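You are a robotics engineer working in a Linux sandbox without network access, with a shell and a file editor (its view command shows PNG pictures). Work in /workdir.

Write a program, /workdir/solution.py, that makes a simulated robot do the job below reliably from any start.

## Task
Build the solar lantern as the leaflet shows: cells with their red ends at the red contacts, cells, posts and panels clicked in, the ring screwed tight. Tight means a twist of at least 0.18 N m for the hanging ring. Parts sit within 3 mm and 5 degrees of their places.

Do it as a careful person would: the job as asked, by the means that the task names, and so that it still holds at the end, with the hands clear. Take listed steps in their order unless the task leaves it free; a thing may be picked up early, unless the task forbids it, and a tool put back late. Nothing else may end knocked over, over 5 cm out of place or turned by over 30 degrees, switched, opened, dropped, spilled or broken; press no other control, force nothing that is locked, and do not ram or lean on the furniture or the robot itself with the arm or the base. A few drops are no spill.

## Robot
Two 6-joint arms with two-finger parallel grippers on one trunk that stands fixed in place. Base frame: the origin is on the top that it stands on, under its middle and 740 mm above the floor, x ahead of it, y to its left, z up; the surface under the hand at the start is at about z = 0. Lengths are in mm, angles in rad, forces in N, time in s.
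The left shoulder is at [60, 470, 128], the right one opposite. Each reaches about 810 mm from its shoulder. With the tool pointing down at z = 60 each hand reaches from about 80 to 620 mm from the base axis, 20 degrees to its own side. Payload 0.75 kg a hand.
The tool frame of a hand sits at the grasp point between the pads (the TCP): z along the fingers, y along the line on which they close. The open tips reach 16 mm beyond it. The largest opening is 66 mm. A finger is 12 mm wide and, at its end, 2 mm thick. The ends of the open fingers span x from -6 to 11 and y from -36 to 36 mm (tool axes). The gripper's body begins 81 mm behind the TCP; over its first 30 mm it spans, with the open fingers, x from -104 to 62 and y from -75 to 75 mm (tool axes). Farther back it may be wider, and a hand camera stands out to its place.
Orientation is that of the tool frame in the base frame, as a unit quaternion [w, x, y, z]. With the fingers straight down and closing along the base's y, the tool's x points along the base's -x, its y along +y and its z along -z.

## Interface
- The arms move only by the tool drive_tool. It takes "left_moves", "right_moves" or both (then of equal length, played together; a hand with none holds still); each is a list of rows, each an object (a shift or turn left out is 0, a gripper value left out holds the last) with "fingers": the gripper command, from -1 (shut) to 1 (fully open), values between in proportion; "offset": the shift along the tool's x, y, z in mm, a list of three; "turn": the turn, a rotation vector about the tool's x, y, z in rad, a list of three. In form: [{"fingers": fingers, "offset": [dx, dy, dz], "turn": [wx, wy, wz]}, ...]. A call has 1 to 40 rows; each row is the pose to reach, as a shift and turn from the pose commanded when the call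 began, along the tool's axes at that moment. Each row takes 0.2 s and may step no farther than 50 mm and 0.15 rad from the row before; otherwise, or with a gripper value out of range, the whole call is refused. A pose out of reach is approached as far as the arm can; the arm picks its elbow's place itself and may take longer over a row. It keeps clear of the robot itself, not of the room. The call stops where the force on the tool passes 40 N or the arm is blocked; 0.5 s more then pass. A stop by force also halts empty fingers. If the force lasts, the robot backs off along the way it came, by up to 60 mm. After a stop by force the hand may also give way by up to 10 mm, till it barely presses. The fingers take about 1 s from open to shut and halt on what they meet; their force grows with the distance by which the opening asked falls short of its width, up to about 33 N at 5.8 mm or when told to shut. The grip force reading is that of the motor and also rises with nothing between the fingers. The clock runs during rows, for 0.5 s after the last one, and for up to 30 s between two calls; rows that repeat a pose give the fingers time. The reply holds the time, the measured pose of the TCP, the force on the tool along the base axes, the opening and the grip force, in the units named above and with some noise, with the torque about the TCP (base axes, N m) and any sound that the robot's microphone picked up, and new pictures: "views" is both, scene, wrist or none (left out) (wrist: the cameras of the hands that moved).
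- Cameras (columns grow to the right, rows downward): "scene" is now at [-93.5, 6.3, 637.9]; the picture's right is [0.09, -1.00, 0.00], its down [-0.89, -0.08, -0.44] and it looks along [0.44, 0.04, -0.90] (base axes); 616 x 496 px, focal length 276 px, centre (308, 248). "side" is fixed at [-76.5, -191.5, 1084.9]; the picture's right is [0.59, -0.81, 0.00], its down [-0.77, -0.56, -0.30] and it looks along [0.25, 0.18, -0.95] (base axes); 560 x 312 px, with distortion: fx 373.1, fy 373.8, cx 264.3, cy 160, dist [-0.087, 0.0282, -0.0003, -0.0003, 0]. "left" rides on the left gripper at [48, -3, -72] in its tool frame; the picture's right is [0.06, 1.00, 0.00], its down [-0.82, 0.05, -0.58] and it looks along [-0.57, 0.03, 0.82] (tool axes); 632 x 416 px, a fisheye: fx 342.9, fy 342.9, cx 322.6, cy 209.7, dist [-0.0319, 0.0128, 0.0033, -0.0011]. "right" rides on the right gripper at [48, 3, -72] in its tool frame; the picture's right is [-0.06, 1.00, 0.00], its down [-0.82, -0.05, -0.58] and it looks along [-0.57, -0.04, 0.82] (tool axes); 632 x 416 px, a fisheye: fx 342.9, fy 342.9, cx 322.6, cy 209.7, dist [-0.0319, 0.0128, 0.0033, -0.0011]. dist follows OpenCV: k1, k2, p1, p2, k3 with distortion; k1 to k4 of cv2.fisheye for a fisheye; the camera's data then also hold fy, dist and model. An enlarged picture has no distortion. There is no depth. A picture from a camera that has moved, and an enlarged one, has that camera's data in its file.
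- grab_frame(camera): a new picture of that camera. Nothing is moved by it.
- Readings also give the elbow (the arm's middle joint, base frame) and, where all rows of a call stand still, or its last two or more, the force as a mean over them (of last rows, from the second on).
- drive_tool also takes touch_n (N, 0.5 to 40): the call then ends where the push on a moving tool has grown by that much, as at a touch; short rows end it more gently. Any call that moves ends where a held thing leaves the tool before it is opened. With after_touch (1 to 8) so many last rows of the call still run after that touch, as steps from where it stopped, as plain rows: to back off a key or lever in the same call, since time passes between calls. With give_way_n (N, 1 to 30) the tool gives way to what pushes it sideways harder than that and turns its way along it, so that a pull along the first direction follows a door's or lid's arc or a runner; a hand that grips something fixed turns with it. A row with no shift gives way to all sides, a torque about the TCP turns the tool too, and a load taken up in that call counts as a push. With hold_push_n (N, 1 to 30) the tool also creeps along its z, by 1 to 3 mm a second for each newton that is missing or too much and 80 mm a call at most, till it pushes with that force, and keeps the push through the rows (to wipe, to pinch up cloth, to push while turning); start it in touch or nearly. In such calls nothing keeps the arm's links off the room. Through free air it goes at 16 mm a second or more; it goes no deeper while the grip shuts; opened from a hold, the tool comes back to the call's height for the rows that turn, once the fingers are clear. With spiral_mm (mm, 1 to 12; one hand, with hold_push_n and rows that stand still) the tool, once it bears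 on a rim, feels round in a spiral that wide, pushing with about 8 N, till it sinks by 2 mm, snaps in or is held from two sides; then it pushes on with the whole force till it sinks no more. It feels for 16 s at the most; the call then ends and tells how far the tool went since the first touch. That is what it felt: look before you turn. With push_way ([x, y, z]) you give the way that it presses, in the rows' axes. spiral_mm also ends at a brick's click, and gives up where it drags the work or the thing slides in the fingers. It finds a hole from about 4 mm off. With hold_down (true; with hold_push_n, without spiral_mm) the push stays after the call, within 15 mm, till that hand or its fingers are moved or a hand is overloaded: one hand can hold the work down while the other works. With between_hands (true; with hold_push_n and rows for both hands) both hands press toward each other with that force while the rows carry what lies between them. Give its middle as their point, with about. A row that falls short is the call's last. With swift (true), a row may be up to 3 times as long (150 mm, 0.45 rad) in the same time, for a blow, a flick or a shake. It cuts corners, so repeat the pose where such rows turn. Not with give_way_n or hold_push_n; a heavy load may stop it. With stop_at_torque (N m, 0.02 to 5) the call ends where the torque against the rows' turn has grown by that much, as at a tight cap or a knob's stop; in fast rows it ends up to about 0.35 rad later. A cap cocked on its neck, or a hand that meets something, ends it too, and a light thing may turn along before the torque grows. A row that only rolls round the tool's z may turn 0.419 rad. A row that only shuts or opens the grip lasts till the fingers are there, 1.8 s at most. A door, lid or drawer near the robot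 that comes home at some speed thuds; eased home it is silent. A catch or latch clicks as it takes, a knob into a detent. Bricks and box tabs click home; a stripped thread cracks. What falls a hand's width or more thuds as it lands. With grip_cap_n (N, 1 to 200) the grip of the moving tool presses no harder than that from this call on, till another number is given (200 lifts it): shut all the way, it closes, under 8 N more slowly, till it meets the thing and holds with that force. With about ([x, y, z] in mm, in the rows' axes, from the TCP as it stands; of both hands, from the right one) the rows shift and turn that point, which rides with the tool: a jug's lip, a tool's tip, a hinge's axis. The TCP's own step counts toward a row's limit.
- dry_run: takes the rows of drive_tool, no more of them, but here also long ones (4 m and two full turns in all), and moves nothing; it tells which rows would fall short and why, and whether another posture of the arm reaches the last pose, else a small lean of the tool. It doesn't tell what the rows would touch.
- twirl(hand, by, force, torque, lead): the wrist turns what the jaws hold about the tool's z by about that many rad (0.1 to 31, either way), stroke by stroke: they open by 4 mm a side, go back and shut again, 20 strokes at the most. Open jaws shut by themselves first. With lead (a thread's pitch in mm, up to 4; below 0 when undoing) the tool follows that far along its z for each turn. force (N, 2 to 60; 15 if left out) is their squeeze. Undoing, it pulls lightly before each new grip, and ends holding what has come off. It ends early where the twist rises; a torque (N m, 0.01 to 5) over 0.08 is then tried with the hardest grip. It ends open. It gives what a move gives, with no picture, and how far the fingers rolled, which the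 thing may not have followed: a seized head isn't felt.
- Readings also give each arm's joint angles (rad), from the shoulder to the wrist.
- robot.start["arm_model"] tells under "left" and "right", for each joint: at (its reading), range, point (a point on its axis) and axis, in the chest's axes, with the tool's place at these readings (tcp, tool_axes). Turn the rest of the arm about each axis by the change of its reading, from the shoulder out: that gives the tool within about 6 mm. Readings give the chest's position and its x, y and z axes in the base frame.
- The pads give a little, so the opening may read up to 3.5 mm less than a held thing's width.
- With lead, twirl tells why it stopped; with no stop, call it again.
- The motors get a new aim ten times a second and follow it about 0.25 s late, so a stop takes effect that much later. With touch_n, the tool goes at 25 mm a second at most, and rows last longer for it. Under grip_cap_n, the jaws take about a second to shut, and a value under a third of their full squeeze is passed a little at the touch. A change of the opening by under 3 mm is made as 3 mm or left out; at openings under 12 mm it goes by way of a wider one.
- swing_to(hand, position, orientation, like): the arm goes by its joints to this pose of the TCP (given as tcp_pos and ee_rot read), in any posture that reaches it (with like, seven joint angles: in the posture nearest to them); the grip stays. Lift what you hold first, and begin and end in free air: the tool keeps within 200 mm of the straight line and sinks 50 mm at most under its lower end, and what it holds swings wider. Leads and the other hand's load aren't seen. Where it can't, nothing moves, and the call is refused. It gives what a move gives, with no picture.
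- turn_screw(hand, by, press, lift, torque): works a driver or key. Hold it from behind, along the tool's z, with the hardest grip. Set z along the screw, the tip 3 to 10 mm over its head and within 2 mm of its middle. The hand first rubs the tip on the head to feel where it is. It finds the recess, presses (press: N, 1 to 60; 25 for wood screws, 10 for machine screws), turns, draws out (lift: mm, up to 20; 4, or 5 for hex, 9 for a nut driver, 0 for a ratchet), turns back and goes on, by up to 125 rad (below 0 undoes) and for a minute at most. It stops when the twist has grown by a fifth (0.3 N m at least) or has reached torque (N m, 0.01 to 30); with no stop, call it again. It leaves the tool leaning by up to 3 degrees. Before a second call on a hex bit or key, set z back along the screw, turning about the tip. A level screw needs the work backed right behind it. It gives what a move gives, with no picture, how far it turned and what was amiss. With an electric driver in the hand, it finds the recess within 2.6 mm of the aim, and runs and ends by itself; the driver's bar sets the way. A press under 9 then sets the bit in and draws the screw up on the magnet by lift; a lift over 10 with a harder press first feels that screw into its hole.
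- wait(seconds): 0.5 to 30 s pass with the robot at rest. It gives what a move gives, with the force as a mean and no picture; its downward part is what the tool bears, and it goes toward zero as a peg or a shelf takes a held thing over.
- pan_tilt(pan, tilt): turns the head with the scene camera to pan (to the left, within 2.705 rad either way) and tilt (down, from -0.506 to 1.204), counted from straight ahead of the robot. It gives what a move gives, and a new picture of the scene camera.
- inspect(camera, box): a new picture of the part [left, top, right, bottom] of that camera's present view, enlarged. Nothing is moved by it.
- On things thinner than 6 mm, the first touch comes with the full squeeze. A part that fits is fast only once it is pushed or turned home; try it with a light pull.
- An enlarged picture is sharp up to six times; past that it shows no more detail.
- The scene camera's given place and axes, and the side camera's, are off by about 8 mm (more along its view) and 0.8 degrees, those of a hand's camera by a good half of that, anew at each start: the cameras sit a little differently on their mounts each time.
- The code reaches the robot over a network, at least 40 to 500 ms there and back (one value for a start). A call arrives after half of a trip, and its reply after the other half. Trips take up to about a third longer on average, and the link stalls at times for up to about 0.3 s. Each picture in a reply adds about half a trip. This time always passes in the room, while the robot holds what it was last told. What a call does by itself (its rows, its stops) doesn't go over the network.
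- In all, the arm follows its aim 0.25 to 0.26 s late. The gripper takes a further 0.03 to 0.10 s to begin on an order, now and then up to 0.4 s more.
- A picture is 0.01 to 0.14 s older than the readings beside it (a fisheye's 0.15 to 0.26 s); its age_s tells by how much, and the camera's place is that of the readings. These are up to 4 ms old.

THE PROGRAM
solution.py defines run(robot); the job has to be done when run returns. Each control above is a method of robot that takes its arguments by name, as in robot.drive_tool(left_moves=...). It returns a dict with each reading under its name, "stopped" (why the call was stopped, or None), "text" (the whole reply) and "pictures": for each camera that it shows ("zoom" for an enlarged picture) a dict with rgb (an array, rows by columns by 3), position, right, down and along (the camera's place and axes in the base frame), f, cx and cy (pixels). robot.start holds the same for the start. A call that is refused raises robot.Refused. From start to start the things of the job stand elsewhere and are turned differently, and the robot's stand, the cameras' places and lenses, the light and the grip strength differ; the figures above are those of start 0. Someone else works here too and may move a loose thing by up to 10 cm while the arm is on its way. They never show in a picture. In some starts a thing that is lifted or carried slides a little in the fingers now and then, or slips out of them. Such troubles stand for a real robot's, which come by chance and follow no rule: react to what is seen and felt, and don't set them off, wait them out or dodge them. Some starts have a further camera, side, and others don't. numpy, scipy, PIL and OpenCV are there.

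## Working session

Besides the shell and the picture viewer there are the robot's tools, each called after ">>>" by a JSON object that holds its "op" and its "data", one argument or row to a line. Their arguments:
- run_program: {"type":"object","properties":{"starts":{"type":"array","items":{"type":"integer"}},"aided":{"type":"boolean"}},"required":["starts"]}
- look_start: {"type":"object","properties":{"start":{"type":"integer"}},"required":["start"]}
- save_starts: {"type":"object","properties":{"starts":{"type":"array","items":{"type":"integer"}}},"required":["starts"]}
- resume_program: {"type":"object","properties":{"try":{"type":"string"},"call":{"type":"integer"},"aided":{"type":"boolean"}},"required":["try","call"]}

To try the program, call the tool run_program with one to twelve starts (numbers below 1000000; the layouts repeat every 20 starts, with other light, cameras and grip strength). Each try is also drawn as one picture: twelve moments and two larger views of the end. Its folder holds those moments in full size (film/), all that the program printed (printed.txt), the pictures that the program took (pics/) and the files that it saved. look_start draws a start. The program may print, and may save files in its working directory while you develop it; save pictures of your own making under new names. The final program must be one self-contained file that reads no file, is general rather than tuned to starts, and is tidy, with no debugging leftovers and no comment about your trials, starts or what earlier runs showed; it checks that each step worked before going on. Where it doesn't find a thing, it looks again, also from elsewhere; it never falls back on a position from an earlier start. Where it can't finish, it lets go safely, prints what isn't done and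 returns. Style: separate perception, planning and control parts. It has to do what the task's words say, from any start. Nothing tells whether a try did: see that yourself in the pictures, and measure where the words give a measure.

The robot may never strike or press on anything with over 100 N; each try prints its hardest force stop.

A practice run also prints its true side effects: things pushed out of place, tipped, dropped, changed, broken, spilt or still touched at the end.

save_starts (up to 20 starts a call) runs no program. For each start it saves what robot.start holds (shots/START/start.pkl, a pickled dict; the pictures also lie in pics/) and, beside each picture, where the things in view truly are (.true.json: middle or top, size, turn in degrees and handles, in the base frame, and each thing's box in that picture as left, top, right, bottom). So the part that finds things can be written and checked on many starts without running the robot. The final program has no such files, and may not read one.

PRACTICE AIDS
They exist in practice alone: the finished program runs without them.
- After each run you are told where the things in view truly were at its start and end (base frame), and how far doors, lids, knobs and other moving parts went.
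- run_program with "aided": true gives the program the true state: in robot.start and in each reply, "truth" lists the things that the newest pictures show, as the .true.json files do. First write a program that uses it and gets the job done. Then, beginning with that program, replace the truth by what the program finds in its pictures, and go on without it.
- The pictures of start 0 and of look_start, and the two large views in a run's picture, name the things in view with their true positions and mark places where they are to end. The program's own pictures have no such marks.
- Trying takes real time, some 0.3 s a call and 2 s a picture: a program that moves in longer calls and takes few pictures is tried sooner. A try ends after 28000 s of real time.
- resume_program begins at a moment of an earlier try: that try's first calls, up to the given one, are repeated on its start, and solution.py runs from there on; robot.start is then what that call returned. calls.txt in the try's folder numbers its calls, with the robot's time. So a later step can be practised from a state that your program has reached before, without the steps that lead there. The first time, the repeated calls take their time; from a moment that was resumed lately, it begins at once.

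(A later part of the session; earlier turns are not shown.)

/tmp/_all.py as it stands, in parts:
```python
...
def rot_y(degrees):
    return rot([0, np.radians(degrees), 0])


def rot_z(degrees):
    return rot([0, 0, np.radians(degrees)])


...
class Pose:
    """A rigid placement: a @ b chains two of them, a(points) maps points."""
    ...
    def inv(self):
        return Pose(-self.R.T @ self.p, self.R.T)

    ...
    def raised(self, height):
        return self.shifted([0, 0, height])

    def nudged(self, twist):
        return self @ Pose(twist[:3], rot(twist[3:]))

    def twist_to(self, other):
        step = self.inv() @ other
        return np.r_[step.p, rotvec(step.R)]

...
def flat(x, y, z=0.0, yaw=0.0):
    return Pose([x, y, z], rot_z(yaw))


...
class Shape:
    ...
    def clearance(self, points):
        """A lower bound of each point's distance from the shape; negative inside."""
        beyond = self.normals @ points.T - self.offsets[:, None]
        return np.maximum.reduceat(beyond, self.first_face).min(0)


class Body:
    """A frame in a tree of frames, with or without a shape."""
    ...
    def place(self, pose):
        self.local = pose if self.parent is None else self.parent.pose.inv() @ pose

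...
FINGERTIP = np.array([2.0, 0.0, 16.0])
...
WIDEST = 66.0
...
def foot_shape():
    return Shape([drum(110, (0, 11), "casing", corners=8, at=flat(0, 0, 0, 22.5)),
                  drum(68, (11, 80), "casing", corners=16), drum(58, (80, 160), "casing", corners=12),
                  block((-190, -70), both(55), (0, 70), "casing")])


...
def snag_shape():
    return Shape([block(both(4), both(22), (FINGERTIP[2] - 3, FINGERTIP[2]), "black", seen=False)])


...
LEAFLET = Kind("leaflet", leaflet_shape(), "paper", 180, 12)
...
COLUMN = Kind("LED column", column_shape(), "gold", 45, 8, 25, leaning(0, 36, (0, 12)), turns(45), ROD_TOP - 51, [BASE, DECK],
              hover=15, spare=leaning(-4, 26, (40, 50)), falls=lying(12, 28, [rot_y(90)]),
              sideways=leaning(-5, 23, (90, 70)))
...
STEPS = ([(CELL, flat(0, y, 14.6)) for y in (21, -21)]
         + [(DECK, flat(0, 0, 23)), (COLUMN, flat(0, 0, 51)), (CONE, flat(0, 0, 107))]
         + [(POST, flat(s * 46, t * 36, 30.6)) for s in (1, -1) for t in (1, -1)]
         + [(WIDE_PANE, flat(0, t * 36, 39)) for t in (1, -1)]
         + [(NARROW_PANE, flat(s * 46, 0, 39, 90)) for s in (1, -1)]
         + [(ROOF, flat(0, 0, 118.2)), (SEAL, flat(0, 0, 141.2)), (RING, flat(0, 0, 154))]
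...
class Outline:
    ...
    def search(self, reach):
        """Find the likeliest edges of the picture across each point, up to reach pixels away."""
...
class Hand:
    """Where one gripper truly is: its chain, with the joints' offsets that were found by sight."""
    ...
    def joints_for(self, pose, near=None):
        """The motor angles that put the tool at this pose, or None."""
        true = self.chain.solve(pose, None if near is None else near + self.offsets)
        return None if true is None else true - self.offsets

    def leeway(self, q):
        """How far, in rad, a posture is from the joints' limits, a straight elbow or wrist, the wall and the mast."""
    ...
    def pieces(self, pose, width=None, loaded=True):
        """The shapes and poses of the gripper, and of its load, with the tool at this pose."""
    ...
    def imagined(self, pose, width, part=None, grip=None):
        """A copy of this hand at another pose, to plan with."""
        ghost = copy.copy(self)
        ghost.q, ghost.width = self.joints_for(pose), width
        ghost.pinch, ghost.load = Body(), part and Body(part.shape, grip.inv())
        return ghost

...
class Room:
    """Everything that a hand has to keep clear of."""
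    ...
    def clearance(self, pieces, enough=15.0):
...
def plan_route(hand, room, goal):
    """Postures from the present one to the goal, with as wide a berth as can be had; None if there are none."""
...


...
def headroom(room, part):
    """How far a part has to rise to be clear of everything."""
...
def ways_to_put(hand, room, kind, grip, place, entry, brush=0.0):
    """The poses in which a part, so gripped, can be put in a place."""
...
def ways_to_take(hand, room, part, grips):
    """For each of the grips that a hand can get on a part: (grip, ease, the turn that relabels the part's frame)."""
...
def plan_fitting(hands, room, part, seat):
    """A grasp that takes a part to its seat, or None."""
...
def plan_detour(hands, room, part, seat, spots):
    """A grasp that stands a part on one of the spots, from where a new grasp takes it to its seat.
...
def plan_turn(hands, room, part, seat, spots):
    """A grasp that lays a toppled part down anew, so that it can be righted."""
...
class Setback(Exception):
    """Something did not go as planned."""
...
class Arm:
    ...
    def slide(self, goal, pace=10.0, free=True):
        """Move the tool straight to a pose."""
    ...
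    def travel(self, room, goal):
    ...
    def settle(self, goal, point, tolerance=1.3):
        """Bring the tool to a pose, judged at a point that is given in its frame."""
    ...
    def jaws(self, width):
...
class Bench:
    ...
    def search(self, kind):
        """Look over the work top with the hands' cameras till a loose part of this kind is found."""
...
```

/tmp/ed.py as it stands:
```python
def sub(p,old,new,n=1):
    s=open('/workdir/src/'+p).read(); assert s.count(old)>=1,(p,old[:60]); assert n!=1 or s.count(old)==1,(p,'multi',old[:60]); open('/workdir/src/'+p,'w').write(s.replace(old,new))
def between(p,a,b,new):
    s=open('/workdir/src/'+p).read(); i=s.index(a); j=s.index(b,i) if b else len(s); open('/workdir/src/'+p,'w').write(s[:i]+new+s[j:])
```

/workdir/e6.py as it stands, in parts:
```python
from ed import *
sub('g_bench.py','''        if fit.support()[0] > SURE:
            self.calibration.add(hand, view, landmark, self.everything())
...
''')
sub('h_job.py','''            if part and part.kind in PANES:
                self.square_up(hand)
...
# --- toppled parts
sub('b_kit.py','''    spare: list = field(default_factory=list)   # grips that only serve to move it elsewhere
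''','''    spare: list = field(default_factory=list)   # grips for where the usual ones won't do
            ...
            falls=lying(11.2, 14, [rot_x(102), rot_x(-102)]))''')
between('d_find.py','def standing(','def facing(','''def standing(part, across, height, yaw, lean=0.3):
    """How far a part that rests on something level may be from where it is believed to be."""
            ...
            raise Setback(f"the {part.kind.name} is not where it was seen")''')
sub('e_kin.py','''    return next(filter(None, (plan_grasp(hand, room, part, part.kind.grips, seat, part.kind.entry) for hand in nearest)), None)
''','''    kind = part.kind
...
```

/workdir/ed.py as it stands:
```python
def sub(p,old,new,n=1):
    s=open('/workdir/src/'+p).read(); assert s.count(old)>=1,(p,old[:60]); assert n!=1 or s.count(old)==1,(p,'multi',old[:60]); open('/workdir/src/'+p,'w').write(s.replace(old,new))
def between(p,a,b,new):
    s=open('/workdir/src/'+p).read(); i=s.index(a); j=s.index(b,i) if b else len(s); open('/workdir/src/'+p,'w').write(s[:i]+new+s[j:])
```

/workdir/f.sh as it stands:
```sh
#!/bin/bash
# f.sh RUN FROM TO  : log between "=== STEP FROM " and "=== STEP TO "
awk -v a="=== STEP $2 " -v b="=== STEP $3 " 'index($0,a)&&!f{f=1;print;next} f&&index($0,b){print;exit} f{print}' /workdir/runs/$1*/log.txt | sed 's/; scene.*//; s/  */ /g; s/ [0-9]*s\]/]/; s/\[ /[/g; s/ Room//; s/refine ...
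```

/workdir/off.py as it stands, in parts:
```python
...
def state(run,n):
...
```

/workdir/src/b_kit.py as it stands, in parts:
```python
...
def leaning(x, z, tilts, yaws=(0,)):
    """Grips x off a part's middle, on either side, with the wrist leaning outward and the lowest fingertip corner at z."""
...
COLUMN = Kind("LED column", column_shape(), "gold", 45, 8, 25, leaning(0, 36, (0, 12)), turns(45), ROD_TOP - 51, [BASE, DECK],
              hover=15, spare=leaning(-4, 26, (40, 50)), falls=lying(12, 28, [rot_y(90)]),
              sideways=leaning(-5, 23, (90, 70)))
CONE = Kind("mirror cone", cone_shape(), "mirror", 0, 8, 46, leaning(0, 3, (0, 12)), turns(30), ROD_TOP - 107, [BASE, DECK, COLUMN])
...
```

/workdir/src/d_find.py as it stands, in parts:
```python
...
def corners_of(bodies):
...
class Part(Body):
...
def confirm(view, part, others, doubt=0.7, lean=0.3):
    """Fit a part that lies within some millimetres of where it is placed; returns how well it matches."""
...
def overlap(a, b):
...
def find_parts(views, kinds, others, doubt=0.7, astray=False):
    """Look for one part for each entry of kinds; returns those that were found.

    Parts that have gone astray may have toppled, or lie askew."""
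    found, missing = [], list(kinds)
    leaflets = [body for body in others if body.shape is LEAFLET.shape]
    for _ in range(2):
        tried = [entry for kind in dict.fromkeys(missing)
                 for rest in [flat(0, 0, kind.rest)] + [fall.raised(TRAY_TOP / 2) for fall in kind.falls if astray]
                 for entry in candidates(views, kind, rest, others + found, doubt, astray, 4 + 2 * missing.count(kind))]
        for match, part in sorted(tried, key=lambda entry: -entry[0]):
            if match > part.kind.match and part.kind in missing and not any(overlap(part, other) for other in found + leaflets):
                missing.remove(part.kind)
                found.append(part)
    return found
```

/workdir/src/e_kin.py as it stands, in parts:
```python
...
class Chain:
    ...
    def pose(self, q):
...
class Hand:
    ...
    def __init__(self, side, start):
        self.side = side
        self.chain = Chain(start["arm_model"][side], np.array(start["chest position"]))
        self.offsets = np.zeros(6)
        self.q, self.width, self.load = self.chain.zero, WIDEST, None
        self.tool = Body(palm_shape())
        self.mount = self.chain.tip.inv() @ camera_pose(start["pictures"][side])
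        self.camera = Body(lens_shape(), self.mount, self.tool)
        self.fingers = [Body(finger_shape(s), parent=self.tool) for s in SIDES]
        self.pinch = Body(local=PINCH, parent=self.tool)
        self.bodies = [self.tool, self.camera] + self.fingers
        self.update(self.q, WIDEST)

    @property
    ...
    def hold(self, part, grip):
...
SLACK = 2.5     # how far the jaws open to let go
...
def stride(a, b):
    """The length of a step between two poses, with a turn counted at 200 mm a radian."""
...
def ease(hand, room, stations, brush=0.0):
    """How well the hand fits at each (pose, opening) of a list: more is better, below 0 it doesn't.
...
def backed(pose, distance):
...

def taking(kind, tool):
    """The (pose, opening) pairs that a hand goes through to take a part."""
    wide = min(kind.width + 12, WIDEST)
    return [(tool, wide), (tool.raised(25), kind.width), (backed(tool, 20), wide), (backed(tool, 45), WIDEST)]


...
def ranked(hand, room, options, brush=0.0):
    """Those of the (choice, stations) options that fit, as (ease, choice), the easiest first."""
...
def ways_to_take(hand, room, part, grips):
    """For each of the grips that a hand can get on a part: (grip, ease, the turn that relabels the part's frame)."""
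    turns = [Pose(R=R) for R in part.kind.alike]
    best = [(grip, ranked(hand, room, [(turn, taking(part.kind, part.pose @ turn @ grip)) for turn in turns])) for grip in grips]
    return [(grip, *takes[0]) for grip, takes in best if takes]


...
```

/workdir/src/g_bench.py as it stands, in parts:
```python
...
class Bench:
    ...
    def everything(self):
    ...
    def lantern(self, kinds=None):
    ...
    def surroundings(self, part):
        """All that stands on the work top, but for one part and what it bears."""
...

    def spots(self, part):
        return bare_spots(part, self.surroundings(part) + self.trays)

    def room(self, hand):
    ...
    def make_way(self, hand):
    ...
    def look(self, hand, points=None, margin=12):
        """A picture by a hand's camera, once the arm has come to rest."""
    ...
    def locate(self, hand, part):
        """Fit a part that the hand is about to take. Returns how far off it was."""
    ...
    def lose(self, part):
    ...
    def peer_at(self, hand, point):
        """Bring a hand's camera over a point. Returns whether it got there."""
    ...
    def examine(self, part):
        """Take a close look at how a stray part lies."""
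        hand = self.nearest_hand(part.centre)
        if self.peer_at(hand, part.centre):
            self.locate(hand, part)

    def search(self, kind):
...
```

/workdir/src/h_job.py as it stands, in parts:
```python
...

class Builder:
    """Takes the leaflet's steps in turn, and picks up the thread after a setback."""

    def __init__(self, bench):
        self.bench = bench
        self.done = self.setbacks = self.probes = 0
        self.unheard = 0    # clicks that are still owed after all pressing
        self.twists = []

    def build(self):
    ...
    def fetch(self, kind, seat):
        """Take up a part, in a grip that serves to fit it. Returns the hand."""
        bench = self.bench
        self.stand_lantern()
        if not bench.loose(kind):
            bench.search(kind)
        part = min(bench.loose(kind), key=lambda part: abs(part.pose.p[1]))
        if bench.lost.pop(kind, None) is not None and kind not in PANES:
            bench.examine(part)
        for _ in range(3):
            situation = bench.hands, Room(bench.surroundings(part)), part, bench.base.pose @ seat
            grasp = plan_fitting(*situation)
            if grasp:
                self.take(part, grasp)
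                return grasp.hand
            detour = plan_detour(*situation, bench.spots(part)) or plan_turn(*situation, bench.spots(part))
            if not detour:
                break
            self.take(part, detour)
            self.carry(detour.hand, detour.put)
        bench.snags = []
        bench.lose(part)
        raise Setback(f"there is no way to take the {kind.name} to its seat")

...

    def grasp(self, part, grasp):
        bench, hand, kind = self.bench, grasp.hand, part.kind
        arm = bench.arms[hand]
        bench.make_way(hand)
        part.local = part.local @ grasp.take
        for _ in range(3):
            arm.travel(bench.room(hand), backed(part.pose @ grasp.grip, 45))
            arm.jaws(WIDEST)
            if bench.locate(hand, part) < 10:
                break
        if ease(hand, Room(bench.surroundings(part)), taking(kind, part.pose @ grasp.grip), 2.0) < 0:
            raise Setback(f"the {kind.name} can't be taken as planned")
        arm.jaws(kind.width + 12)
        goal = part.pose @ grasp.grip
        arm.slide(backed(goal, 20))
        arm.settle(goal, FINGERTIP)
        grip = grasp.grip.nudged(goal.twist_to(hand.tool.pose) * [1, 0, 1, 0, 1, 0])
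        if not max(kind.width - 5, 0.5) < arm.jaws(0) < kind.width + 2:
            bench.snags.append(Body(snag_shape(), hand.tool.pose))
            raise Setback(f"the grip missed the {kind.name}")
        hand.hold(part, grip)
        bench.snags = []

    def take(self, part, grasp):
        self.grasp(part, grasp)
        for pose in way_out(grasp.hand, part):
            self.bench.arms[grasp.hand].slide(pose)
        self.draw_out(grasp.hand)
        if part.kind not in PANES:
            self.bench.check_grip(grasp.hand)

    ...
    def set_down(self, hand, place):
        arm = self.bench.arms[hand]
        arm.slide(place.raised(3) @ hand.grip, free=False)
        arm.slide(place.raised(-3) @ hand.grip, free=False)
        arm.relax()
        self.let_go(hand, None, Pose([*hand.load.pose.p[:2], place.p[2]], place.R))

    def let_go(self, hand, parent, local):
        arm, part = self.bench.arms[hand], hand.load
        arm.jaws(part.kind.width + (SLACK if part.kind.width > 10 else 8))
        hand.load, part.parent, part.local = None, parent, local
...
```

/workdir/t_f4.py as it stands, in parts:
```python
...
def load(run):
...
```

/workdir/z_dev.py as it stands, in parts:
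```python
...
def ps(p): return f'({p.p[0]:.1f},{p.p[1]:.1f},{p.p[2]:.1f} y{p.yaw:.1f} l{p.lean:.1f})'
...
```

```bash
cd /workdir && cat > t_body.py <<'E'
exec(open('/workdir/dev.py').read())
import re
out=pickle.load(open('runs/042_start0/body.pkl','rb'))
st=pickle.load(open('shots/0/start.pkl','rb')); hand=Hand('left',st)
foot=Room([Body(foot_shape(),Pose(hand.foot))])
rows=[]
for poses,text in out:
    m=re.search(r"\(row (\d+): ([^;]*); short by ([\d.]+)",text)
    if not m: continue
    n=int(m[1])-1; 
    if 'body' not in m[2]: continue
    p=Pose(*poses[max(n-1,0)]); q=hand.joints_for(p)
    pcs=hand.pieces(p,66)
    cl=[foot.clearance([pc],60) for pc in pcs]
    loc=p.inv()(hand.foot+[0,0,p([0,0,-70])[2]])
    rad=lambda pt: np.linalg.norm((p(pt)-hand.foot)[:2])
    rows.append((np.degrees(np.arctan2(loc[1],loc[0])),p.p[2],p.lean,rad([0,0,0]),rad([0,0,-90]),rad([0,0,-150]),rad([48,0,-72]),*cl,hand.leeway(q),float(m[3])))
np.set_printoptions(precision=0,suppress=True,linewidth=200,threshold=100000)
R=np.array(sorted(rows)); R[:,-2]*=100
print('dir z lean r0 r90 r150 rcam | palm lens f f leeway short'); print(R[::2])
E
python3 t_body.py
```

```text
dir z lean r0 r90 r150 rcam | palm lens f f leeway short
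[[-167.  110.  160.   74.  104.  124.  142.   33.   60.    5.   16.    5.    8.]
 [-166.   60.  160.  128.  158.  178.  196.   30.   60.   32.   35.    6.    7.]
 [-164.  110.  180.   74.   74.   74.  121.   27.   52.   -6.   10.   19.    6.]
 [-164.   60.  180.  140.  140.  140.  187.    3.   60.   31.   36.   18.    4.]
 [-164.   60.  160.  134.  164.  184.  202.   30.   60.   32.   35.    8.    3.]
 [-163.   60.  180.  140.  140.  140.  186.    3.   60.   30.   38.   22.    6.]
 [-162.   25.  160.  242.  213.  193.  262.   14.   60.    9.    9.   14.    3.]
 [-160.  110.  160.  140.  111.   92.  160.    9.   60.   20.   36.   39.    7.]
 [-159.   60.  160.  182.  153.  134.  202.  -11.   60.   40.   44.   33.    8.]
 [-119.  110.  160.  104.  118.  130.  143.   22.   60.   -3.   60.   52.    9.]
 [-114.   25.  160.  176.  188.  198.  209.   33.   60.    8.    8.   53.    5.]
 [-109.   60.  180.  170.  170.  170.  191.   30.   60.   32.   44.   49.    8.]
 [-109.  110.  160.  104.  112.  122.  132.   15.   46.   -7.   60.   49.    9.]
 [-104.   25.  160.  170.  176.  184.  192.   28.   60.    8.    8.   47.    8.]
 [-101.   60.  160.  182.  175.  173.  190.   35.   60.   40.   44.   48.    4.]
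 [ -97.   25.  180.  170.  170.  170.  182.   26.   60.    9.    9.   43.    9.]
 [ -96.  110.  160.  110.  104.  105.  118.   12.   41.  -12.   60.   45.    6.]
 [ -89.   60.  160.  164.  163.  166.  168.   30.   60.   32.   44.   47.    5.]
 [ -74.  110.  160.  104.   93.   90.   92.   12.   22.  -19.   55.   42.    6.]
 [ -68.   25.  160.  200.  187.  180.  176.   34.   57.    8.    8.   43.    5.]
 [ -60.   60.  180.  170.  170.  170.  152.   28.   60.   23.   44.   49.    6.]
 [ -55.   25.  160.  170.  187.  201.  161.   35.   60.    9.    9.   54.    5.]
 [ -52.  110.  160.  104.  122.  137.   95.   28.   24.   -1.   60.   54.    5.]
 [ -38.   60.  160.  170.  145.  129.  117.   27.   31.   22.   43.   33.    4.]
 [ -32.   25.  180.  164.  164.  164.  126.   32.   31.    9.    9.   41.    6.]
 [ -32.  110.  180.   98.   98.   98.   62.   27.   11.   -4.   33.   46.    3.]
 [ -29.   25.  160.  146.  173.  192.  129.   39.   39.    9.    9.   53.    4.]
 [ -14.  110.  160.   86.   56.   36.   20.   12.   -8.  -10.    3.   34.    3.]
 [ -11.   25.  160.  200.  170.  150.  132.   55.   32.    8.    8.   16.    8.]
 [  -9.   60.  180.  122.  122.  122.   75.   32.   -1.   21.   27.   37.    5.]
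 [  -8.   60.  160.  122.  152.  173.  102.   54.   27.   33.   33.   53.    6.]
 [  -8.  110.  160.   80.  110.  131.   60.   37.   27.   10.   16.   53.    9.]
 [   5.   25.  160.  128.  159.  179.  108.   51.   28.    9.    9.   49.    5.]
 [   6.   60.  180.  134.  134.  134.   86.   46.   10.   33.   26.   40.    5.]
 [   6.   25.  180.  146.  146.  146.   98.   55.   18.    9.    9.   36.    4.]
 [   7.   25.  160.  200.  169.  149.  131.   57.   30.    8.    8.   15.    8.]
 [   8.   25.  160.  116.  146.  167.   96.   41.   18.    5.    1.   45.    4.]
 [   9.  110.  160.   86.   55.   35.   18.   12.   -8.    1.   -9.   34.    7.]
 [   9.   25.  180.  128.  128.  128.   81.   36.    6.    9.    9.   30.    7.]
 [  11.   25.  160.  200.  170.  150.  132.   55.   29.    8.    8.   16.    7.]
 [  13.  110.  160.   92.   62.   42.   25.   12.   -8.    6.   -7.   34.    4.]
 [  15.   60.  160.  134.  164.  184.  115.   60.   33.   36.   33.   56.    9.]
 [  17.   60.  180.  140.  140.  140.   95.   47.   18.   37.   26.   41.    4.]
 [  17.  110.  180.   80.   80.   80.   37.   27.   15.   12.   -6.   44.    7.]
 [  21.   60.  160.  152.  123.  104.   87.   19.    9.   39.   22.   27.    3.]
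 [  23.  110.  160.   92.  120.  140.   74.   37.   25.   25.    8.   55.    3.]
 [  25.   60.  160.  140.  168.  187.  122.   60.   36.   42.   33.   57.    7.]
 [  27.   25.  180.  158.  158.  158.  117.   50.   29.    9.    9.   39.    5.]
 [  33.   25.  160.  188.  161.  144.  130.   32.   31.    8.    8.   27.    6.]
 [  34.  110.  160.   98.  123.  141.   83.   30.   25.   34.    4.   55.    4.]
 [  37.   60.  160.  152.  177.  194.  137.   51.   48.   44.   33.   59.    6.]
 [  40.   25.  180.  176.  176.  176.  143.   45.   49.    9.    9.   44.    4.]
 [  40.   60.  180.  158.  158.  158.  125.   42.   44.   44.   20.   46.    7.]
 [  48.   60.  160.  170.  148.  135.  125.   16.   41.   43.   22.   35.    7.]
 [  80.  110.  160.  110.  113.  120.  112.   12.   44.   60.   -6.   49.    4.]
 [  84.   25.  160.  176.  178.  182.  178.   34.   60.    9.    9.   46.    8.]
 [  92.   60.  180.  170.  170.  170.  178.   37.   60.   44.   33.   49.    5.]
 [  92.  110.  160.  104.  100.  103.  111.   12.   41.   60.  -13.   45.    9.]
 [  97.   25.  160.  176.  170.  170.  183.   27.   60.    9.    9.   41.    6.]
 [  99.   60.  160.  170.  174.  179.  186.   37.   60.   43.   32.   51.    5.]
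 [ 106.   25.  180.  170.  170.  170.  189.   22.   60.    9.    9.   43.    5.]
 [ 106.  110.  180.  104.  104.  104.  126.   27.   44.   60.   -6.   47.    4.]
 [ 112.   60.  160.  158.  169.  179.  189.   27.   60.   43.   26.   52.    3.]]
```

```bash
cd /workdir && cp -r src src_bak_042 && cat > /tmp/p.py <<'E'
from ed import *
sub('d_find.py','''    leaflets = [body for body in others if body.shape is LEAFLET.shape]
    for _ in range(2):''','''    leaflets = [body for body in others if body.shape is LEAFLET.shape]

    def new(part):
        twins = [body for body in others if body.shape is part.shape and np.linalg.norm(body.centre - part.centre) < 20]
        return not any(overlap(part, other) for other in found + leaflets + twins)

    for _ in range(2):''')
sub('d_find.py','''part.kind in missing and not any(overlap(part, other) for other in found + leaflets):''','''part.kind in missing and new(part):''')
sub('e_kin.py','''        self.bodies = [self.tool, self.camera] + self.fingers
''','''        self.bodies = [self.tool, self.camera] + self.fingers
        self.failures = []      # poses in which it has lately failed to take something
''')
sub('e_kin.py','''    turns = [Pose(R=R) for R in part.kind.alike]
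    best = [(grip, ranked(hand, room, [(turn, taking(part.kind, part.pose @ turn @ grip)) for turn in turns])) for grip in grips]
    return''','''    def options(grip):
        tools = [(Pose(R=R), part.pose @ Pose(R=R) @ grip) for R in part.kind.alike]
        return [(turn, taking(part.kind, tool)) for turn, tool in tools if all(stride(tool, old) > 30 for old in hand.failures)]

    best = [(grip, ranked(hand, room, options(grip))) for grip in grips]
    return''')
between('h_job.py','    def grasp(self, part, grasp):','    def take(self, part, grasp):','''    def grasp(self, part, grasp):
        bench, hand, kind = self.bench, grasp.hand, part.kind
        arm = bench.arms[hand]
        bench.make_way(hand)
        part.local = part.local @ grasp.take
        for _ in range(3):
            with noting(hand, part.pose @ grasp.grip):
                arm.travel(bench.room(hand), backed(part.pose @ grasp.grip, 45))
            arm.jaws(widest(hand, Room(bench.lantern()), kind.width + 12))
            if bench.locate(hand, part) < 10:
                break
        goal = part.pose @ grasp.grip
        if ease(hand, Room(bench.surroundings(part)), taking(kind, goal), 2.0) < 0:
            raise Setback(f"the {kind.name} can't be taken as planned")
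        arm.jaws(kind.width + 12)
        with noting(hand, goal):
            arm.slide(backed(goal, 20))
            arm.settle(goal, FINGERTIP)
        grip = grasp.grip.nudged(goal.twist_to(hand.tool.pose) * [1, 0, 1, 0, 1, 0])
        if not max(kind.width - 5, 0.5) < arm.jaws(0) < kind.width + 2:
            bench.snags.append(Body(snag_shape(), hand.tool.pose))
            raise Setback(f"the grip missed the {kind.name}")
        hand.hold(part, grip)
        bench.forget_failures()

''')
sub('h_job.py','''        bench.snags = []
        bench.lose(part)''','''        bench.forget_failures()
        bench.lose(part)''')
sub('h_job.py','''class Builder:
''','''@contextlib.contextmanager
def noting(hand, goal):
    """Keep in mind a pose that a hand fails to get to."""
    try:
        yield
    except Setback:
        hand.failures.append(goal)
        raise


class Builder:
''')
sub('g_bench.py','''    def spots(self, part):''','''    def forget_failures(self):
        self.snags = []
        for hand in self.hands:
            hand.failures = []

    def spots(self, part):''')
sub('e_kin.py','''def taking(kind, tool):''','''def widest(hand, room, least):
    """How far the jaws can open where they are."""
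    return next((w for w in np.arange(WIDEST, least, -6) if room.clearance(hand.pieces(hand.tool.pose, w)) > 5), least)


def taking(kind, tool):''')
sub('h_job.py','''        self.let_go(hand, None, Pose([*hand.load.pose.p[:2], place.p[2]], place.R))

    def let_go(self, hand, parent, local):
        arm, part = self.bench.arms[hand], hand.load
        arm.jaws(part.kind.width + (SLACK if part.kind.width > 10 else 8))''','''        self.let_go(hand, None, Pose([*hand.load.pose.p[:2], place.p[2]], place.R))

    def let_go(self, hand, parent, local):
        arm, part = self.bench.arms[hand], hand.load
        arm.jaws(part.kind.width + (12 if parent is None else SLACK if part.kind.width > 10 else 8))''')
sub('g_bench.py','''        if self.peer_at(hand, part.centre):
            self.locate(hand, part)
''','''        if not self.peer_at(hand, part.centre):
            return
        self.locate(hand, part)
        if part.toppled:
            view, middle = self.look(hand, corners_of([part]), 25), Pose(part.centre)
            others = [body for body in self.everything() if body is not part]
            ways = [Part(part.kind, middle @ flat(0, 0, 0, yaw) @ middle.inv() @ part.pose) for yaw in (0, 180)]
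            part.local = max(ways, key=lambda way: confirm(view, way, others, 2, 2)).local
''')
E
cd /tmp && python3 p.py && cd /workdir && python3 build.py && grep -n "=== STEP 3r\|LANDED" runs/041_start60/log.txt | cut -c1-200 | head -20; cat dev.py
```

```text
2527 lines
345:[311 514s] === STEP 3r1 call 311
369:[319 519s]  LANDED [([349.0, -324.0, 11.0], 177.0, 90, [-3.0, 26.0])] seen ['(349.7,-296.3,12.1 y-4.3 l89.7)']
379:[324 528s] === STEP 3r2 call 324
411:[335 541s] === STEP 3r3 call 335
443:[346 554s] === STEP 3r4 call 346
475:[357 567s] === STEP 3r5 call 357
507:[368 580s] === STEP 3r6 call 368
539:[379 593s] === STEP 3r7 call 379
571:[390 606s] === STEP 3r8 call 390
603:[401 619s] === STEP 3r9 call 401
import sys; sys.path.insert(0,"/workdir")
import glob,pickle,json,time,sys,os
_src=''.join(open(f).read() for f in sorted(glob.glob('/workdir/src/[a-y]_*.py')))
open('/tmp/_all.py','w').write(_src)
exec(compile(_src,'/tmp/_all.py','exec'))
from PIL import Image
np.set_printoptions(precision=2,suppress=True,linewidth=200)
def campose(c):
    u,_,v=np.linalg.svd(np.array([c['right'],c['down'],c['along']]).T); return Pose(c['position'],u@v)
def draw(view,bodies,others,k=1,crop=None,label=None):
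    im=cv2.resize(np.clip(view.rgb,0,255).astype(np.uint8),None,fx=k,fy=k,interpolation=cv2.INTER_CUBIC)
    for b in bodies:
        o=Outline(view,b,others,4)
        if not len(o): continue
        o.search(3); w=o.match(1.2)[1]
        for p,x in zip((o.pixels+.5)*k-.5,w): cv2.circle(im,(int(p[0]*16),int(p[1]*16)),12,(0,0,255) if x>.5 else (255,0,255),-1,cv2.LINE_AA,4)
    if crop: im=np.ascontiguousarray(im[int(crop[1]*k):int(crop[3]*k),int(crop[0]*k):int(crop[2]*k)])
    if label: cv2.putText(im,label,(4,16),0,.55,(255,128,0),2)
    return im
def sheet(ims,out='/workdir/v/a.png',cols=3,scale=1):
    if scale!=1: ims=[cv2.resize(i,None,fx=scale,fy=scale,interpolation=cv2.INTER_AREA) for i in ims]
    h=max(i.shape[0] for i in ims);w=max(i.shape[1] for i in ims)
    W=np.zeros((h*((len(ims)+cols-1)//cols),w*min(cols,len(ims)),3),np.uint8)
    for k,i in enumerate(ims): W[h*(k//cols):h*(k//cols)+i.shape[0],w*(k%cols):w*(k%cols)+i.shape[1]]=i
    Image.fromarray(W).save(out)
def dimfit(items,keys,rounds=4,sig=3.0,reach=(6,4,3,3)):
    """items: list of (view, [(body,maker)], others, free dict)"""
    for rd in range(rounds):
        nodes=[];sg=[]
        for v,bs,ot,fr in items:
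            for n,s in fr.items():
                if n not in nodes: nodes.append(n); sg.append(s)
        N=6*len(nodes); outs=[]
        makers={b:m for v,bs,ot,fr in items for b,m in bs}
        dV={}
        for b,m in makers.items():
            b.shape=m(); dV[b]=[]
            for k in keys:
                D[k]+=.01; dV[b].append((m().vertices-b.shape.vertices)/.01); D[k]-=.01
            dV[b]=np.array(dV[b])
        for v,bs,ot,fr in items:
            for b,m in bs:
                o=Outline(v,b,ot,3)
                if len(o)==0: continue
                o.search(reach[min(rd,len(reach)-1)]); J=o.jacobian(nodes); Jb=o.jacobian([b])[:,:3] if b not in v.camera.chain() else 0
                dP=dV[b][:,o.ends[:,0]]*(1-o.share)+dV[b][:,o.ends[:,1]]*o.share
                outs.append((o,np.c_[J,np.einsum('knj,nj->nk',dP,Jb)],dP))
        st=np.r_[1/np.concatenate(sg)**2,np.ones(len(keys))/sig**2]; acc=np.zeros(len(st))
        for s in np.geomspace(reach[min(rd,len(reach)-1)]/2,.8,8):
            H=np.diag(st); g=-st*acc
            for o,J,dP in outs:
                m,w=o.match(s); w=w/(o.noise()**2+s*s); H+=J.T@(J*w[:,None]); g+=J.T@(m*w)
            d=np.linalg.solve(H,g); acc+=d
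            for n,t in zip(nodes,d[:N].reshape(-1,6)): n.local=n.local.nudged(t)
            for k,x in zip(keys,d[N:]): D[k]+=x
            for o,J,dP in outs: o.points=o.points+np.einsum('k,knj->nj',d[N:],dP)
        for b,m in makers.items(): b.shape=m()
    sd=np.sqrt(np.diag(np.linalg.inv(H)))[N:]
    print(', '.join(f"{k}={D[k]:.2f}({s:.2f})" for k,s in zip(keys,sd)))
def rect(view,pose,xs,ys,k=6,grid=5):
    X,Y=np.meshgrid(np.arange(xs[0],xs[1],1/k),np.arange(ys[1],ys[0],-1/k))
    uv=view.project(pose(np.c_[X.ravel(),Y.ravel(),0*X.ravel()])).reshape(*X.shape,2).astype(np.float32)
    im=cv2.remap(np.clip(view.rgb,0,255).astype(np.uint8),uv,None,cv2.INTER_CUBIC)
    for x in range(int(np.ceil(xs[0]/grid))*grid,xs[1],grid):
        for y in range(int(np.ceil(ys[0]/grid))*grid,ys[1],grid):
            cv2.circle(im,(int((x-xs[0])*k),int((ys[1]-y)*k)),1,(255,0,0) if x%(2*grid)==0 and y%(2*grid)==0 else (0,0,255),-1)
        if x%(2*grid)==0: cv2.putText(im,str(x),(int((x-xs[0])*k)-8,12),0,.4,(255,0,255),1)
    for y in range(int(np.ceil(ys[0]/grid/2))*grid*2,ys[1],grid*2): cv2.putText(im,str(y),(0,int((ys[1]-y)*k)+4),0,.4,(255,0,255),1)
    return im
exec(open('/workdir/z_dev.py').read().split('def hush')[0]); _z=open('/workdir/z_dev.py').read(); exec(_z[_z.index('def _persist'):_z.index('def TRUTH')])
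def LOG(*a): print(*a)

def ps(p): return f'({p.p[0]:.0f},{p.p[1]:.0f},{p.p[2]:.0f} y{p.yaw:.0f})'
```

```bash
cd /workdir && cat > t_60.py <<'E'
exec(open('/workdir/off.py').read())
job=state('041_start60','3r2'); b=job.bench
for h in b.hands: h.failures=[]
part=Part(COLUMN,Pose([349.7,-296.3,12.1],rot_z(-94.3)@rot_y(90))); b.parts.append(part)
print(part.centre,[ (ps(f.pose)) for f in b.fixtures])
room=Room(b.surroundings(part)); print('clear',room.clearance([(part.shape,part.pose)]),[Room([f]).clearance([(part.shape,part.pose.raised(20))],60) for f in b.fixtures])
hand=b.hands[1]
for g in COLUMN.sideways+COLUMN.spare:
    for R in COLUMN.alike:
        tool=part.pose@Pose(R=R)@g
        if tool.lean>120:
            st=taking(COLUMN,tool)
            print(ps(tool),round(hand.leeway(hand.joints_for(tool)),2),[round(room.clearance(hand.pieces(p,w,False)),1) for p,w in st],[round(Room([b.fixtures[3]]).clearance([pc],40),1) for pc in hand.pieces(tool,37)])
E
python3 t_60.py; python3 ov.py 041_start60 $(grep -m1 -A40 "STEP 3r1" runs/041_start60/log.txt | grep found | sed 's/.*\[\([0-9]*\), .*, \([0-9]*\)\].*/\2/') c1 s1
```

```text
[ 347.6  -324.25   12.1 ] ['(60.1,470.0,0.0 y0.0 l0.0)', '(60.1,-470.0,0.0 y0.0 l0.0)', '(0.0,0.0,0.0 y0.0 l0.0)', '(391.9,5.8,12.6 y-2.0 l0.1)']
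clear -0.4999999999999982 [np.float64(19.500000000000004), np.float64(19.500000000000004), np.float64(19.500000000000004), np.float64(19.500000000000004)]
(347.8,-322.2,23.1 y-94.3 l180.0) 0.41 [np.float64(7.1), 15.0, 15.0, 15.0] [40, 40, np.float64(7.1), np.float64(7.1)]
(340.0,-321.6,19.9 y-94.3 l135.0) 0.3 [np.float64(-5.4), 15.0, np.float64(8.7), 15.0] [np.float64(21.3), 40, np.float64(21.6), np.float64(-5.4)]
(355.5,-322.8,19.9 y-94.3 l135.0) 0.41 [np.float64(-5.4), np.float64(6.4), np.float64(6.1), np.float64(5.6)] [np.float64(6.4), 40, np.float64(-5.4), np.float64(21.6)]
(355.2,-326.8,19.9 y85.7 l135.0) 0.41 [np.float64(-5.4), 15.0, np.float64(8.7), 15.0] [np.float64(21.3), 40, np.float64(21.6), np.float64(-5.4)]
(347.5,-326.2,23.1 y85.7 l180.0) 0.4 [np.float64(7.1), 15.0, 15.0, 15.0] [40, 40, np.float64(7.1), np.float64(7.1)]
(339.7,-325.6,19.9 y85.7 l135.0) 0.29 [np.float64(-5.4), 15.0, np.float64(8.7), 15.0] [np.float64(21.3), 40, np.float64(-5.4), np.float64(21.6)]
(347.4,-327.5,22.8 y-94.3 l160.0) 0.33 [np.float64(5.4), 15.0, 15.0, 15.0] [40, 40, np.float64(5.4), np.float64(5.4)]
(339.8,-326.9,19.7 y-79.9 l131.6) -0.76 [np.float64(-6.6), 15.0, np.float64(6.6), np.float64(13.0)] [np.float64(12.5), np.float64(39.7), np.float64(20.4), np.float64(-6.6)]
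(354.9,-328.1,19.7 y-108.7 l131.6) 0.36 [np.float64(-6.6), 15.0, np.float64(6.6), np.float64(13.0)] [np.float64(12.5), 40, np.float64(-6.6), np.float64(20.4)]
(353.7,-331.7,18.7 y71.3 l131.6) 0.36 [np.float64(-6.7), 15.0, np.float64(6.6), np.float64(13.0)] [np.float64(11.5), 40, np.float64(20.4), np.float64(-6.7)]
(347.1,-331.3,21.5 y85.7 l160.0) 0.32 [np.float64(5.4), 15.0, 15.0, 15.0] [40, 40, np.float64(5.4), np.float64(5.4)]
(340.5,-330.8,18.7 y100.1 l131.6) -0.77 [np.float64(-6.7), 15.0, np.float64(6.6), np.float64(13.0)] [np.float64(11.5), 40, np.float64(-6.7), np.float64(20.4)]
(346.7,-336.4,19.9 y-94.3 l130.0) 0.23 [np.float64(4.3), 15.0, 15.0, 15.0] [40, np.float64(22.5), np.float64(4.3), np.float64(4.3)]
(346.5,-338.9,16.9 y85.7 l130.0) 0.23 [np.float64(1.1), 15.0, np.float64(13.9), 15.0] [np.float64(1.1), 40, np.float64(4.2), np.float64(4.2)]
(346.8,-334.8,21.6 y-94.3 l140.0) 0.27 [np.float64(4.9), 15.0, 15.0, 15.0] [40, np.float64(38.7), np.float64(4.9), np.float64(4.9)]
(340.1,-334.3,18.8 y-63.6 l122.8) 0.29 [np.float64(-7.0), 15.0, np.float64(3.8), np.float64(7.1)] [np.float64(-2.5), np.float64(20.0), np.float64(20.1), np.float64(-7.0)]
(353.5,-335.3,18.8 y-125.0 l122.8) 0.26 [np.float64(-7.0), 15.0, np.float64(3.8), np.float64(7.1)] [np.float64(-2.5), np.float64(29.6), np.float64(-7.0), np.float64(20.1)]
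(351.5,-338.2,17.0 y55.0 l122.8) 0.25 [np.float64(-7.0), 15.0, np.float64(3.8), np.float64(7.1)] [np.float64(-4.3), 40, np.float64(20.0), np.float64(-7.0)]
(346.6,-337.8,19.1 y85.7 l140.0) 0.27 [np.float64(4.8), 15.0, 15.0, 15.0] [np.float64(29.2), 40, np.float64(4.8), np.float64(4.8)]
(341.7,-337.5,17.0 y116.4 l122.8) 0.29 [np.float64(-7.0), 15.0, np.float64(3.8), np.float64(7.1)] [np.float64(-4.3), 40, np.float64(-7.0), np.float64(20.0)]
```

View /workdir/v/a.png

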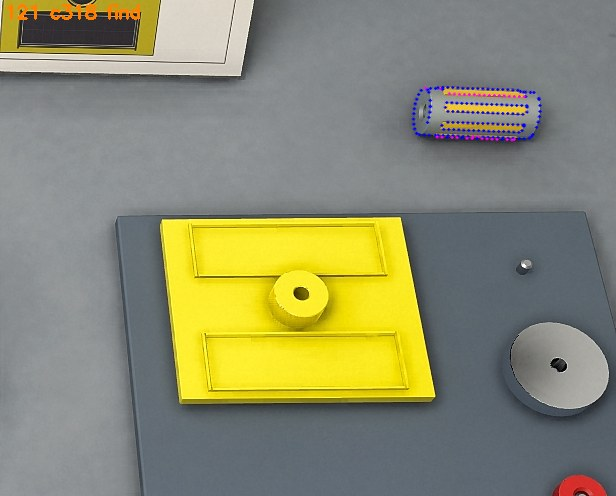

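```bash
cd /workdir && cat >> t_60.py <<'E'
kind,seat=STEPS[3]; place=b.base.pose@seat; spots=b.spots(part); print(spots, ps(b.base.pose))
t=time.time()
print(plan_fitting(b.hands,room,part,place), time.time()-t)
takes=ways_to_take(hand,room,part,COLUMN.spare); print([(ps(part.pose@t@g),e) for g,e,t in takes])
for g,e,t_ in takes:
    print('put',[ps(p@g) for _,p in ways_to_put(hand,room,kind,g,place,kind.entry)])
    lift=max(25,headroom(room,part)); laden=hand.imagined((part.pose@t_@g).raised(lift),kind.width,part,g); print(lift,laden.q)
    for _,p in ways_to_put(hand,room,kind,g,place,kind.entry): print(bool(plan_route(laden,room,(p@g).raised(kind.entry+kind.hover))))
print(plan_detour(b.hands,room,part,place,spots), time.time()-t)
print(plan_turn(b.hands,room,part,place,spots), time.time()-t)
E
python3 t_60.py | tail -n +22 | cut -c1-700; W=200 ./f.sh 041_start60 3r1 3r3 confirm
```

```text
(341.7,-337.5,17.0 y116.4 l122.8) 0.29 [np.float64(-7.0), 15.0, np.float64(3.8), np.float64(7.1)] [np.float64(-4.3), 40, np.float64(-7.0), np.float64(20.0)]
[array([ 90., -80.]), array([90., 80.]), array([ 90., 100.]), array([ 90., 120.]), array([110., -80.]), array([110., -60.]), array([110., 100.]), array([110., 120.]), array([130., -80.]), array([130., -60.]), array([130., -40.]), array([130., -20.]), array([130., 100.]), array([130., 120.]), array([150., -80.]), array([150., 100.]), array([150., 120.]), array([170., 120.]), array([190., -80.]), array([190., 120.]), array([210., -80.]), array([210., 120.]), array([230., -80.]), array([250., -80.]), array([250., -60.]), array([270., -80.]), array([270., -60.]), array([270.,  80.]), array([270., 100.]), array([270., 120.]), array([290., -80.]), array([290., -60.]), array([290.,  20.]), array([2
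Grasp(hand=<__main__.Hand object at 0x7fb881c7e990>, grip=<__main__.Pose object at 0x7fb881cb6870>, take=<__main__.Pose object at 0x7fb881bcf590>, put=<__main__.Pose object at 0x7fb881bce870>) 0.6300015449523926
[('(346.7,-336.4,19.9 y-94.3 l130.0)', np.float64(3.575357754210911)), ('(346.5,-338.9,16.9 y85.7 l130.0)', np.float64(2.61556961551189)), ('(346.8,-334.8,21.6 y-94.3 l140.0)', np.float64(3.9337212287645826)), ('(346.6,-337.8,19.1 y85.7 l140.0)', np.float64(3.9632250922184262))]
put ['(207.1,15.2,92.2 y108.5 l140.0)', '(211.6,19.2,92.2 y153.5 l140.0)', '(201.2,15.6,92.3 y63.6 l140.1)']
25 [-0.08  0.14  2.38  1.16  1.01 -2.36]
True
True
True
put ['(206.2,18.1,94.8 y-71.5 l140.0)', '(208.9,20.5,94.8 y-26.5 l140.0)', '(202.5,18.4,94.8 y-116.4 l140.1)']
25 [-0.09  0.15  2.38  1.16  1.02  0.77]
True
True
True
put ['(207.7,13.6,90.6 y108.5 l130.0)', '(213.2,18.4,90.6 y153.5 l130.0)']
25 [ 0.01  0.06  2.36  0.99  0.9  -2.12]
True
True
put ['(206.9,16.0,93.7 y-71.5 l130.0)', '(210.9,19.5,93.7 y-26.5 l130.0)']
25 [0.   0.06 2.36 0.99 0.9  1.  ]
True
True
Grasp(hand=<__main__.Hand object at 0x7fb881c7e990>, grip=<__main__.Pose object at 0x7fb881cb62d0>, take=<__main__.Pose object at 0x7fb881bcdc10>, put=<__main__.Pose object at 0x7fb881bce150>) 9.574814558029175
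Grasp(hand=<__main__.Hand object at 0x7fb881c7e990>, grip=<__main__.Pose object at 0x7fb881cb6a50>, take=<__main__.Pose object at 0x7fb881bce150>, put=<__main__.Pose object at 0x7fb881bcedb0>) 21.789594173431396
[311] === STEP 3r1 call 311
[311] > recover
[311] > withdraw left
[311] > withdraw right
[313] < travel (340.0,-423.0,240.0 y-170.5 l180.0) miss [1.96 0.57 3.08][-0.07 -0.28 -0.27] F[-0.1 1.4 -3.6] w0.0
[313] > find_lantern
[314] track deck [117] 0.99/443 => -0.8 -0.3 -0.1 |0.0 0.1 0.3
[314] > survey
[318] found 1 of 1 [118, 119, 120, 121] LED column(349.7,-296.3,12.1 y-4.3 l89.7)
[319] LANDED [([349.0, -324.0, 11.0], 177.0, 90, [-3.0, 26.0])] seen ['(349.7,-296.3,12.1 y-4.3 l89.7)']
[319] === STEP 3 call 319 real 364 setbacks 1
[319] > install LED column (0.0,0.0,51.0 y0.0 l0.0)
[319] > fetch LED column (0.0,0.0,51.0 y0.0 l0.0)
[319] > examine LED column
[321] > locate right LED column
[324] track LED column [122, 123] 0.89/598 0.82/194 | 0.89/598 0.84/200 | 0.83/556 0.83/196 | 0.90/598 0.84/198 => 1.9 0.7 0.8 |-0.2 0.3 1.1
[324] < locate 2.21 
[324] ! fetch there is no way to take the LED column to its seat
[324] ! install there is no way to take the LED column to its seat
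[324] === STEP 3r2 call 324
[324] > recover
[324] > withdraw left
[324] > withdraw right
[325] < travel (340.0,-423.0,240.0 y-170.5 l180.0) miss [1.26 1.47 1.76][0.12 -0.24 -0.43] F[-4.5 0.4 -3.9] w66.0
[325] > find_lantern
[326] track deck [124] 0.92/442 | 0.93/443 | 0.93/442 => -0.1 0.0 -0.1 |-0.0 0.1 0.0
[326] > survey
[330] found 1 of 1 [125, 126, 127, 128] LED column(349.0,-295.8,12.9 y-4.6 l89.7)
[330] === STEP 3 call 330 real 375 setbacks 2
[330] > install LED column (0.0,0.0,51.0 y0.0 l0.0)
[330] > fetch LED column (0.0,0.0,51.0 y0.0 l0.0)
[330] > examine LED column
[332] > locate right LED column
[335] track LED column [129, 130] 0.89/593 0.84/201 | 0.89/591 0.83/197 | 0.83/547 0.84/200 | 0.88/579 0.85/202 => 2.6 0.9 1.2 |-0.3 0.6 1.5
[335] < locate 3.00 
[335] ! fetch there is no way to take the LED column to its seat
[335] ! install there is no way to take the LED column to its seat
[335] === STEP 3r3 call 335
```

```bash
cd /workdir && cat > /tmp/p.py <<'E'
from ed import *
sub('b_kit.py','spare=leaning(-4, 26, (40, 50)), falls','spare=leaning(-4, 26, (40, 50), (0, 15, 30)), falls')
sub('b_kit.py','sideways=leaning(-5, 23, (90, 70)))','sideways=leaning(-5, 23, (90, 70), (0, 15, 30)))')
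E
cd /tmp && python3 p.py && cd /workdir && cat > t_60.py <<'E'
exec(open('/workdir/off.py').read())
job=state('041_start60','3r2'); b=job.bench
for h in b.hands: h.failures=[]
for spin in (0,10,22,35):
    part=Part(COLUMN,Pose([349.7,-296.3,12.1],rot_z(-94.3)@rot_y(90)@rot_z(spin)))
    room=Room(b.surroundings(part)); t=time.time(); g=plan_fitting(b.hands,room,part,b.base.pose@STEPS[3][1]); print(spin,g and ps(part.pose@g.take@g.grip),time.time()-t)
E
python3 t_60.py; python3 build.py z_dev.py x_job.py
```

```text
0 (346.6,-337.8,19.1 y85.7 l140.0) 0.8790638446807861
10 (347.2,-337.9,19.0 y81.5 l139.7) 0.8343298435211182
22 (345.7,-337.8,19.0 y91.5 l139.5) 0.8106698989868164
35 (346.0,-337.8,19.0 y89.9 l139.7) 0.9125964641571045
2701 lines
```

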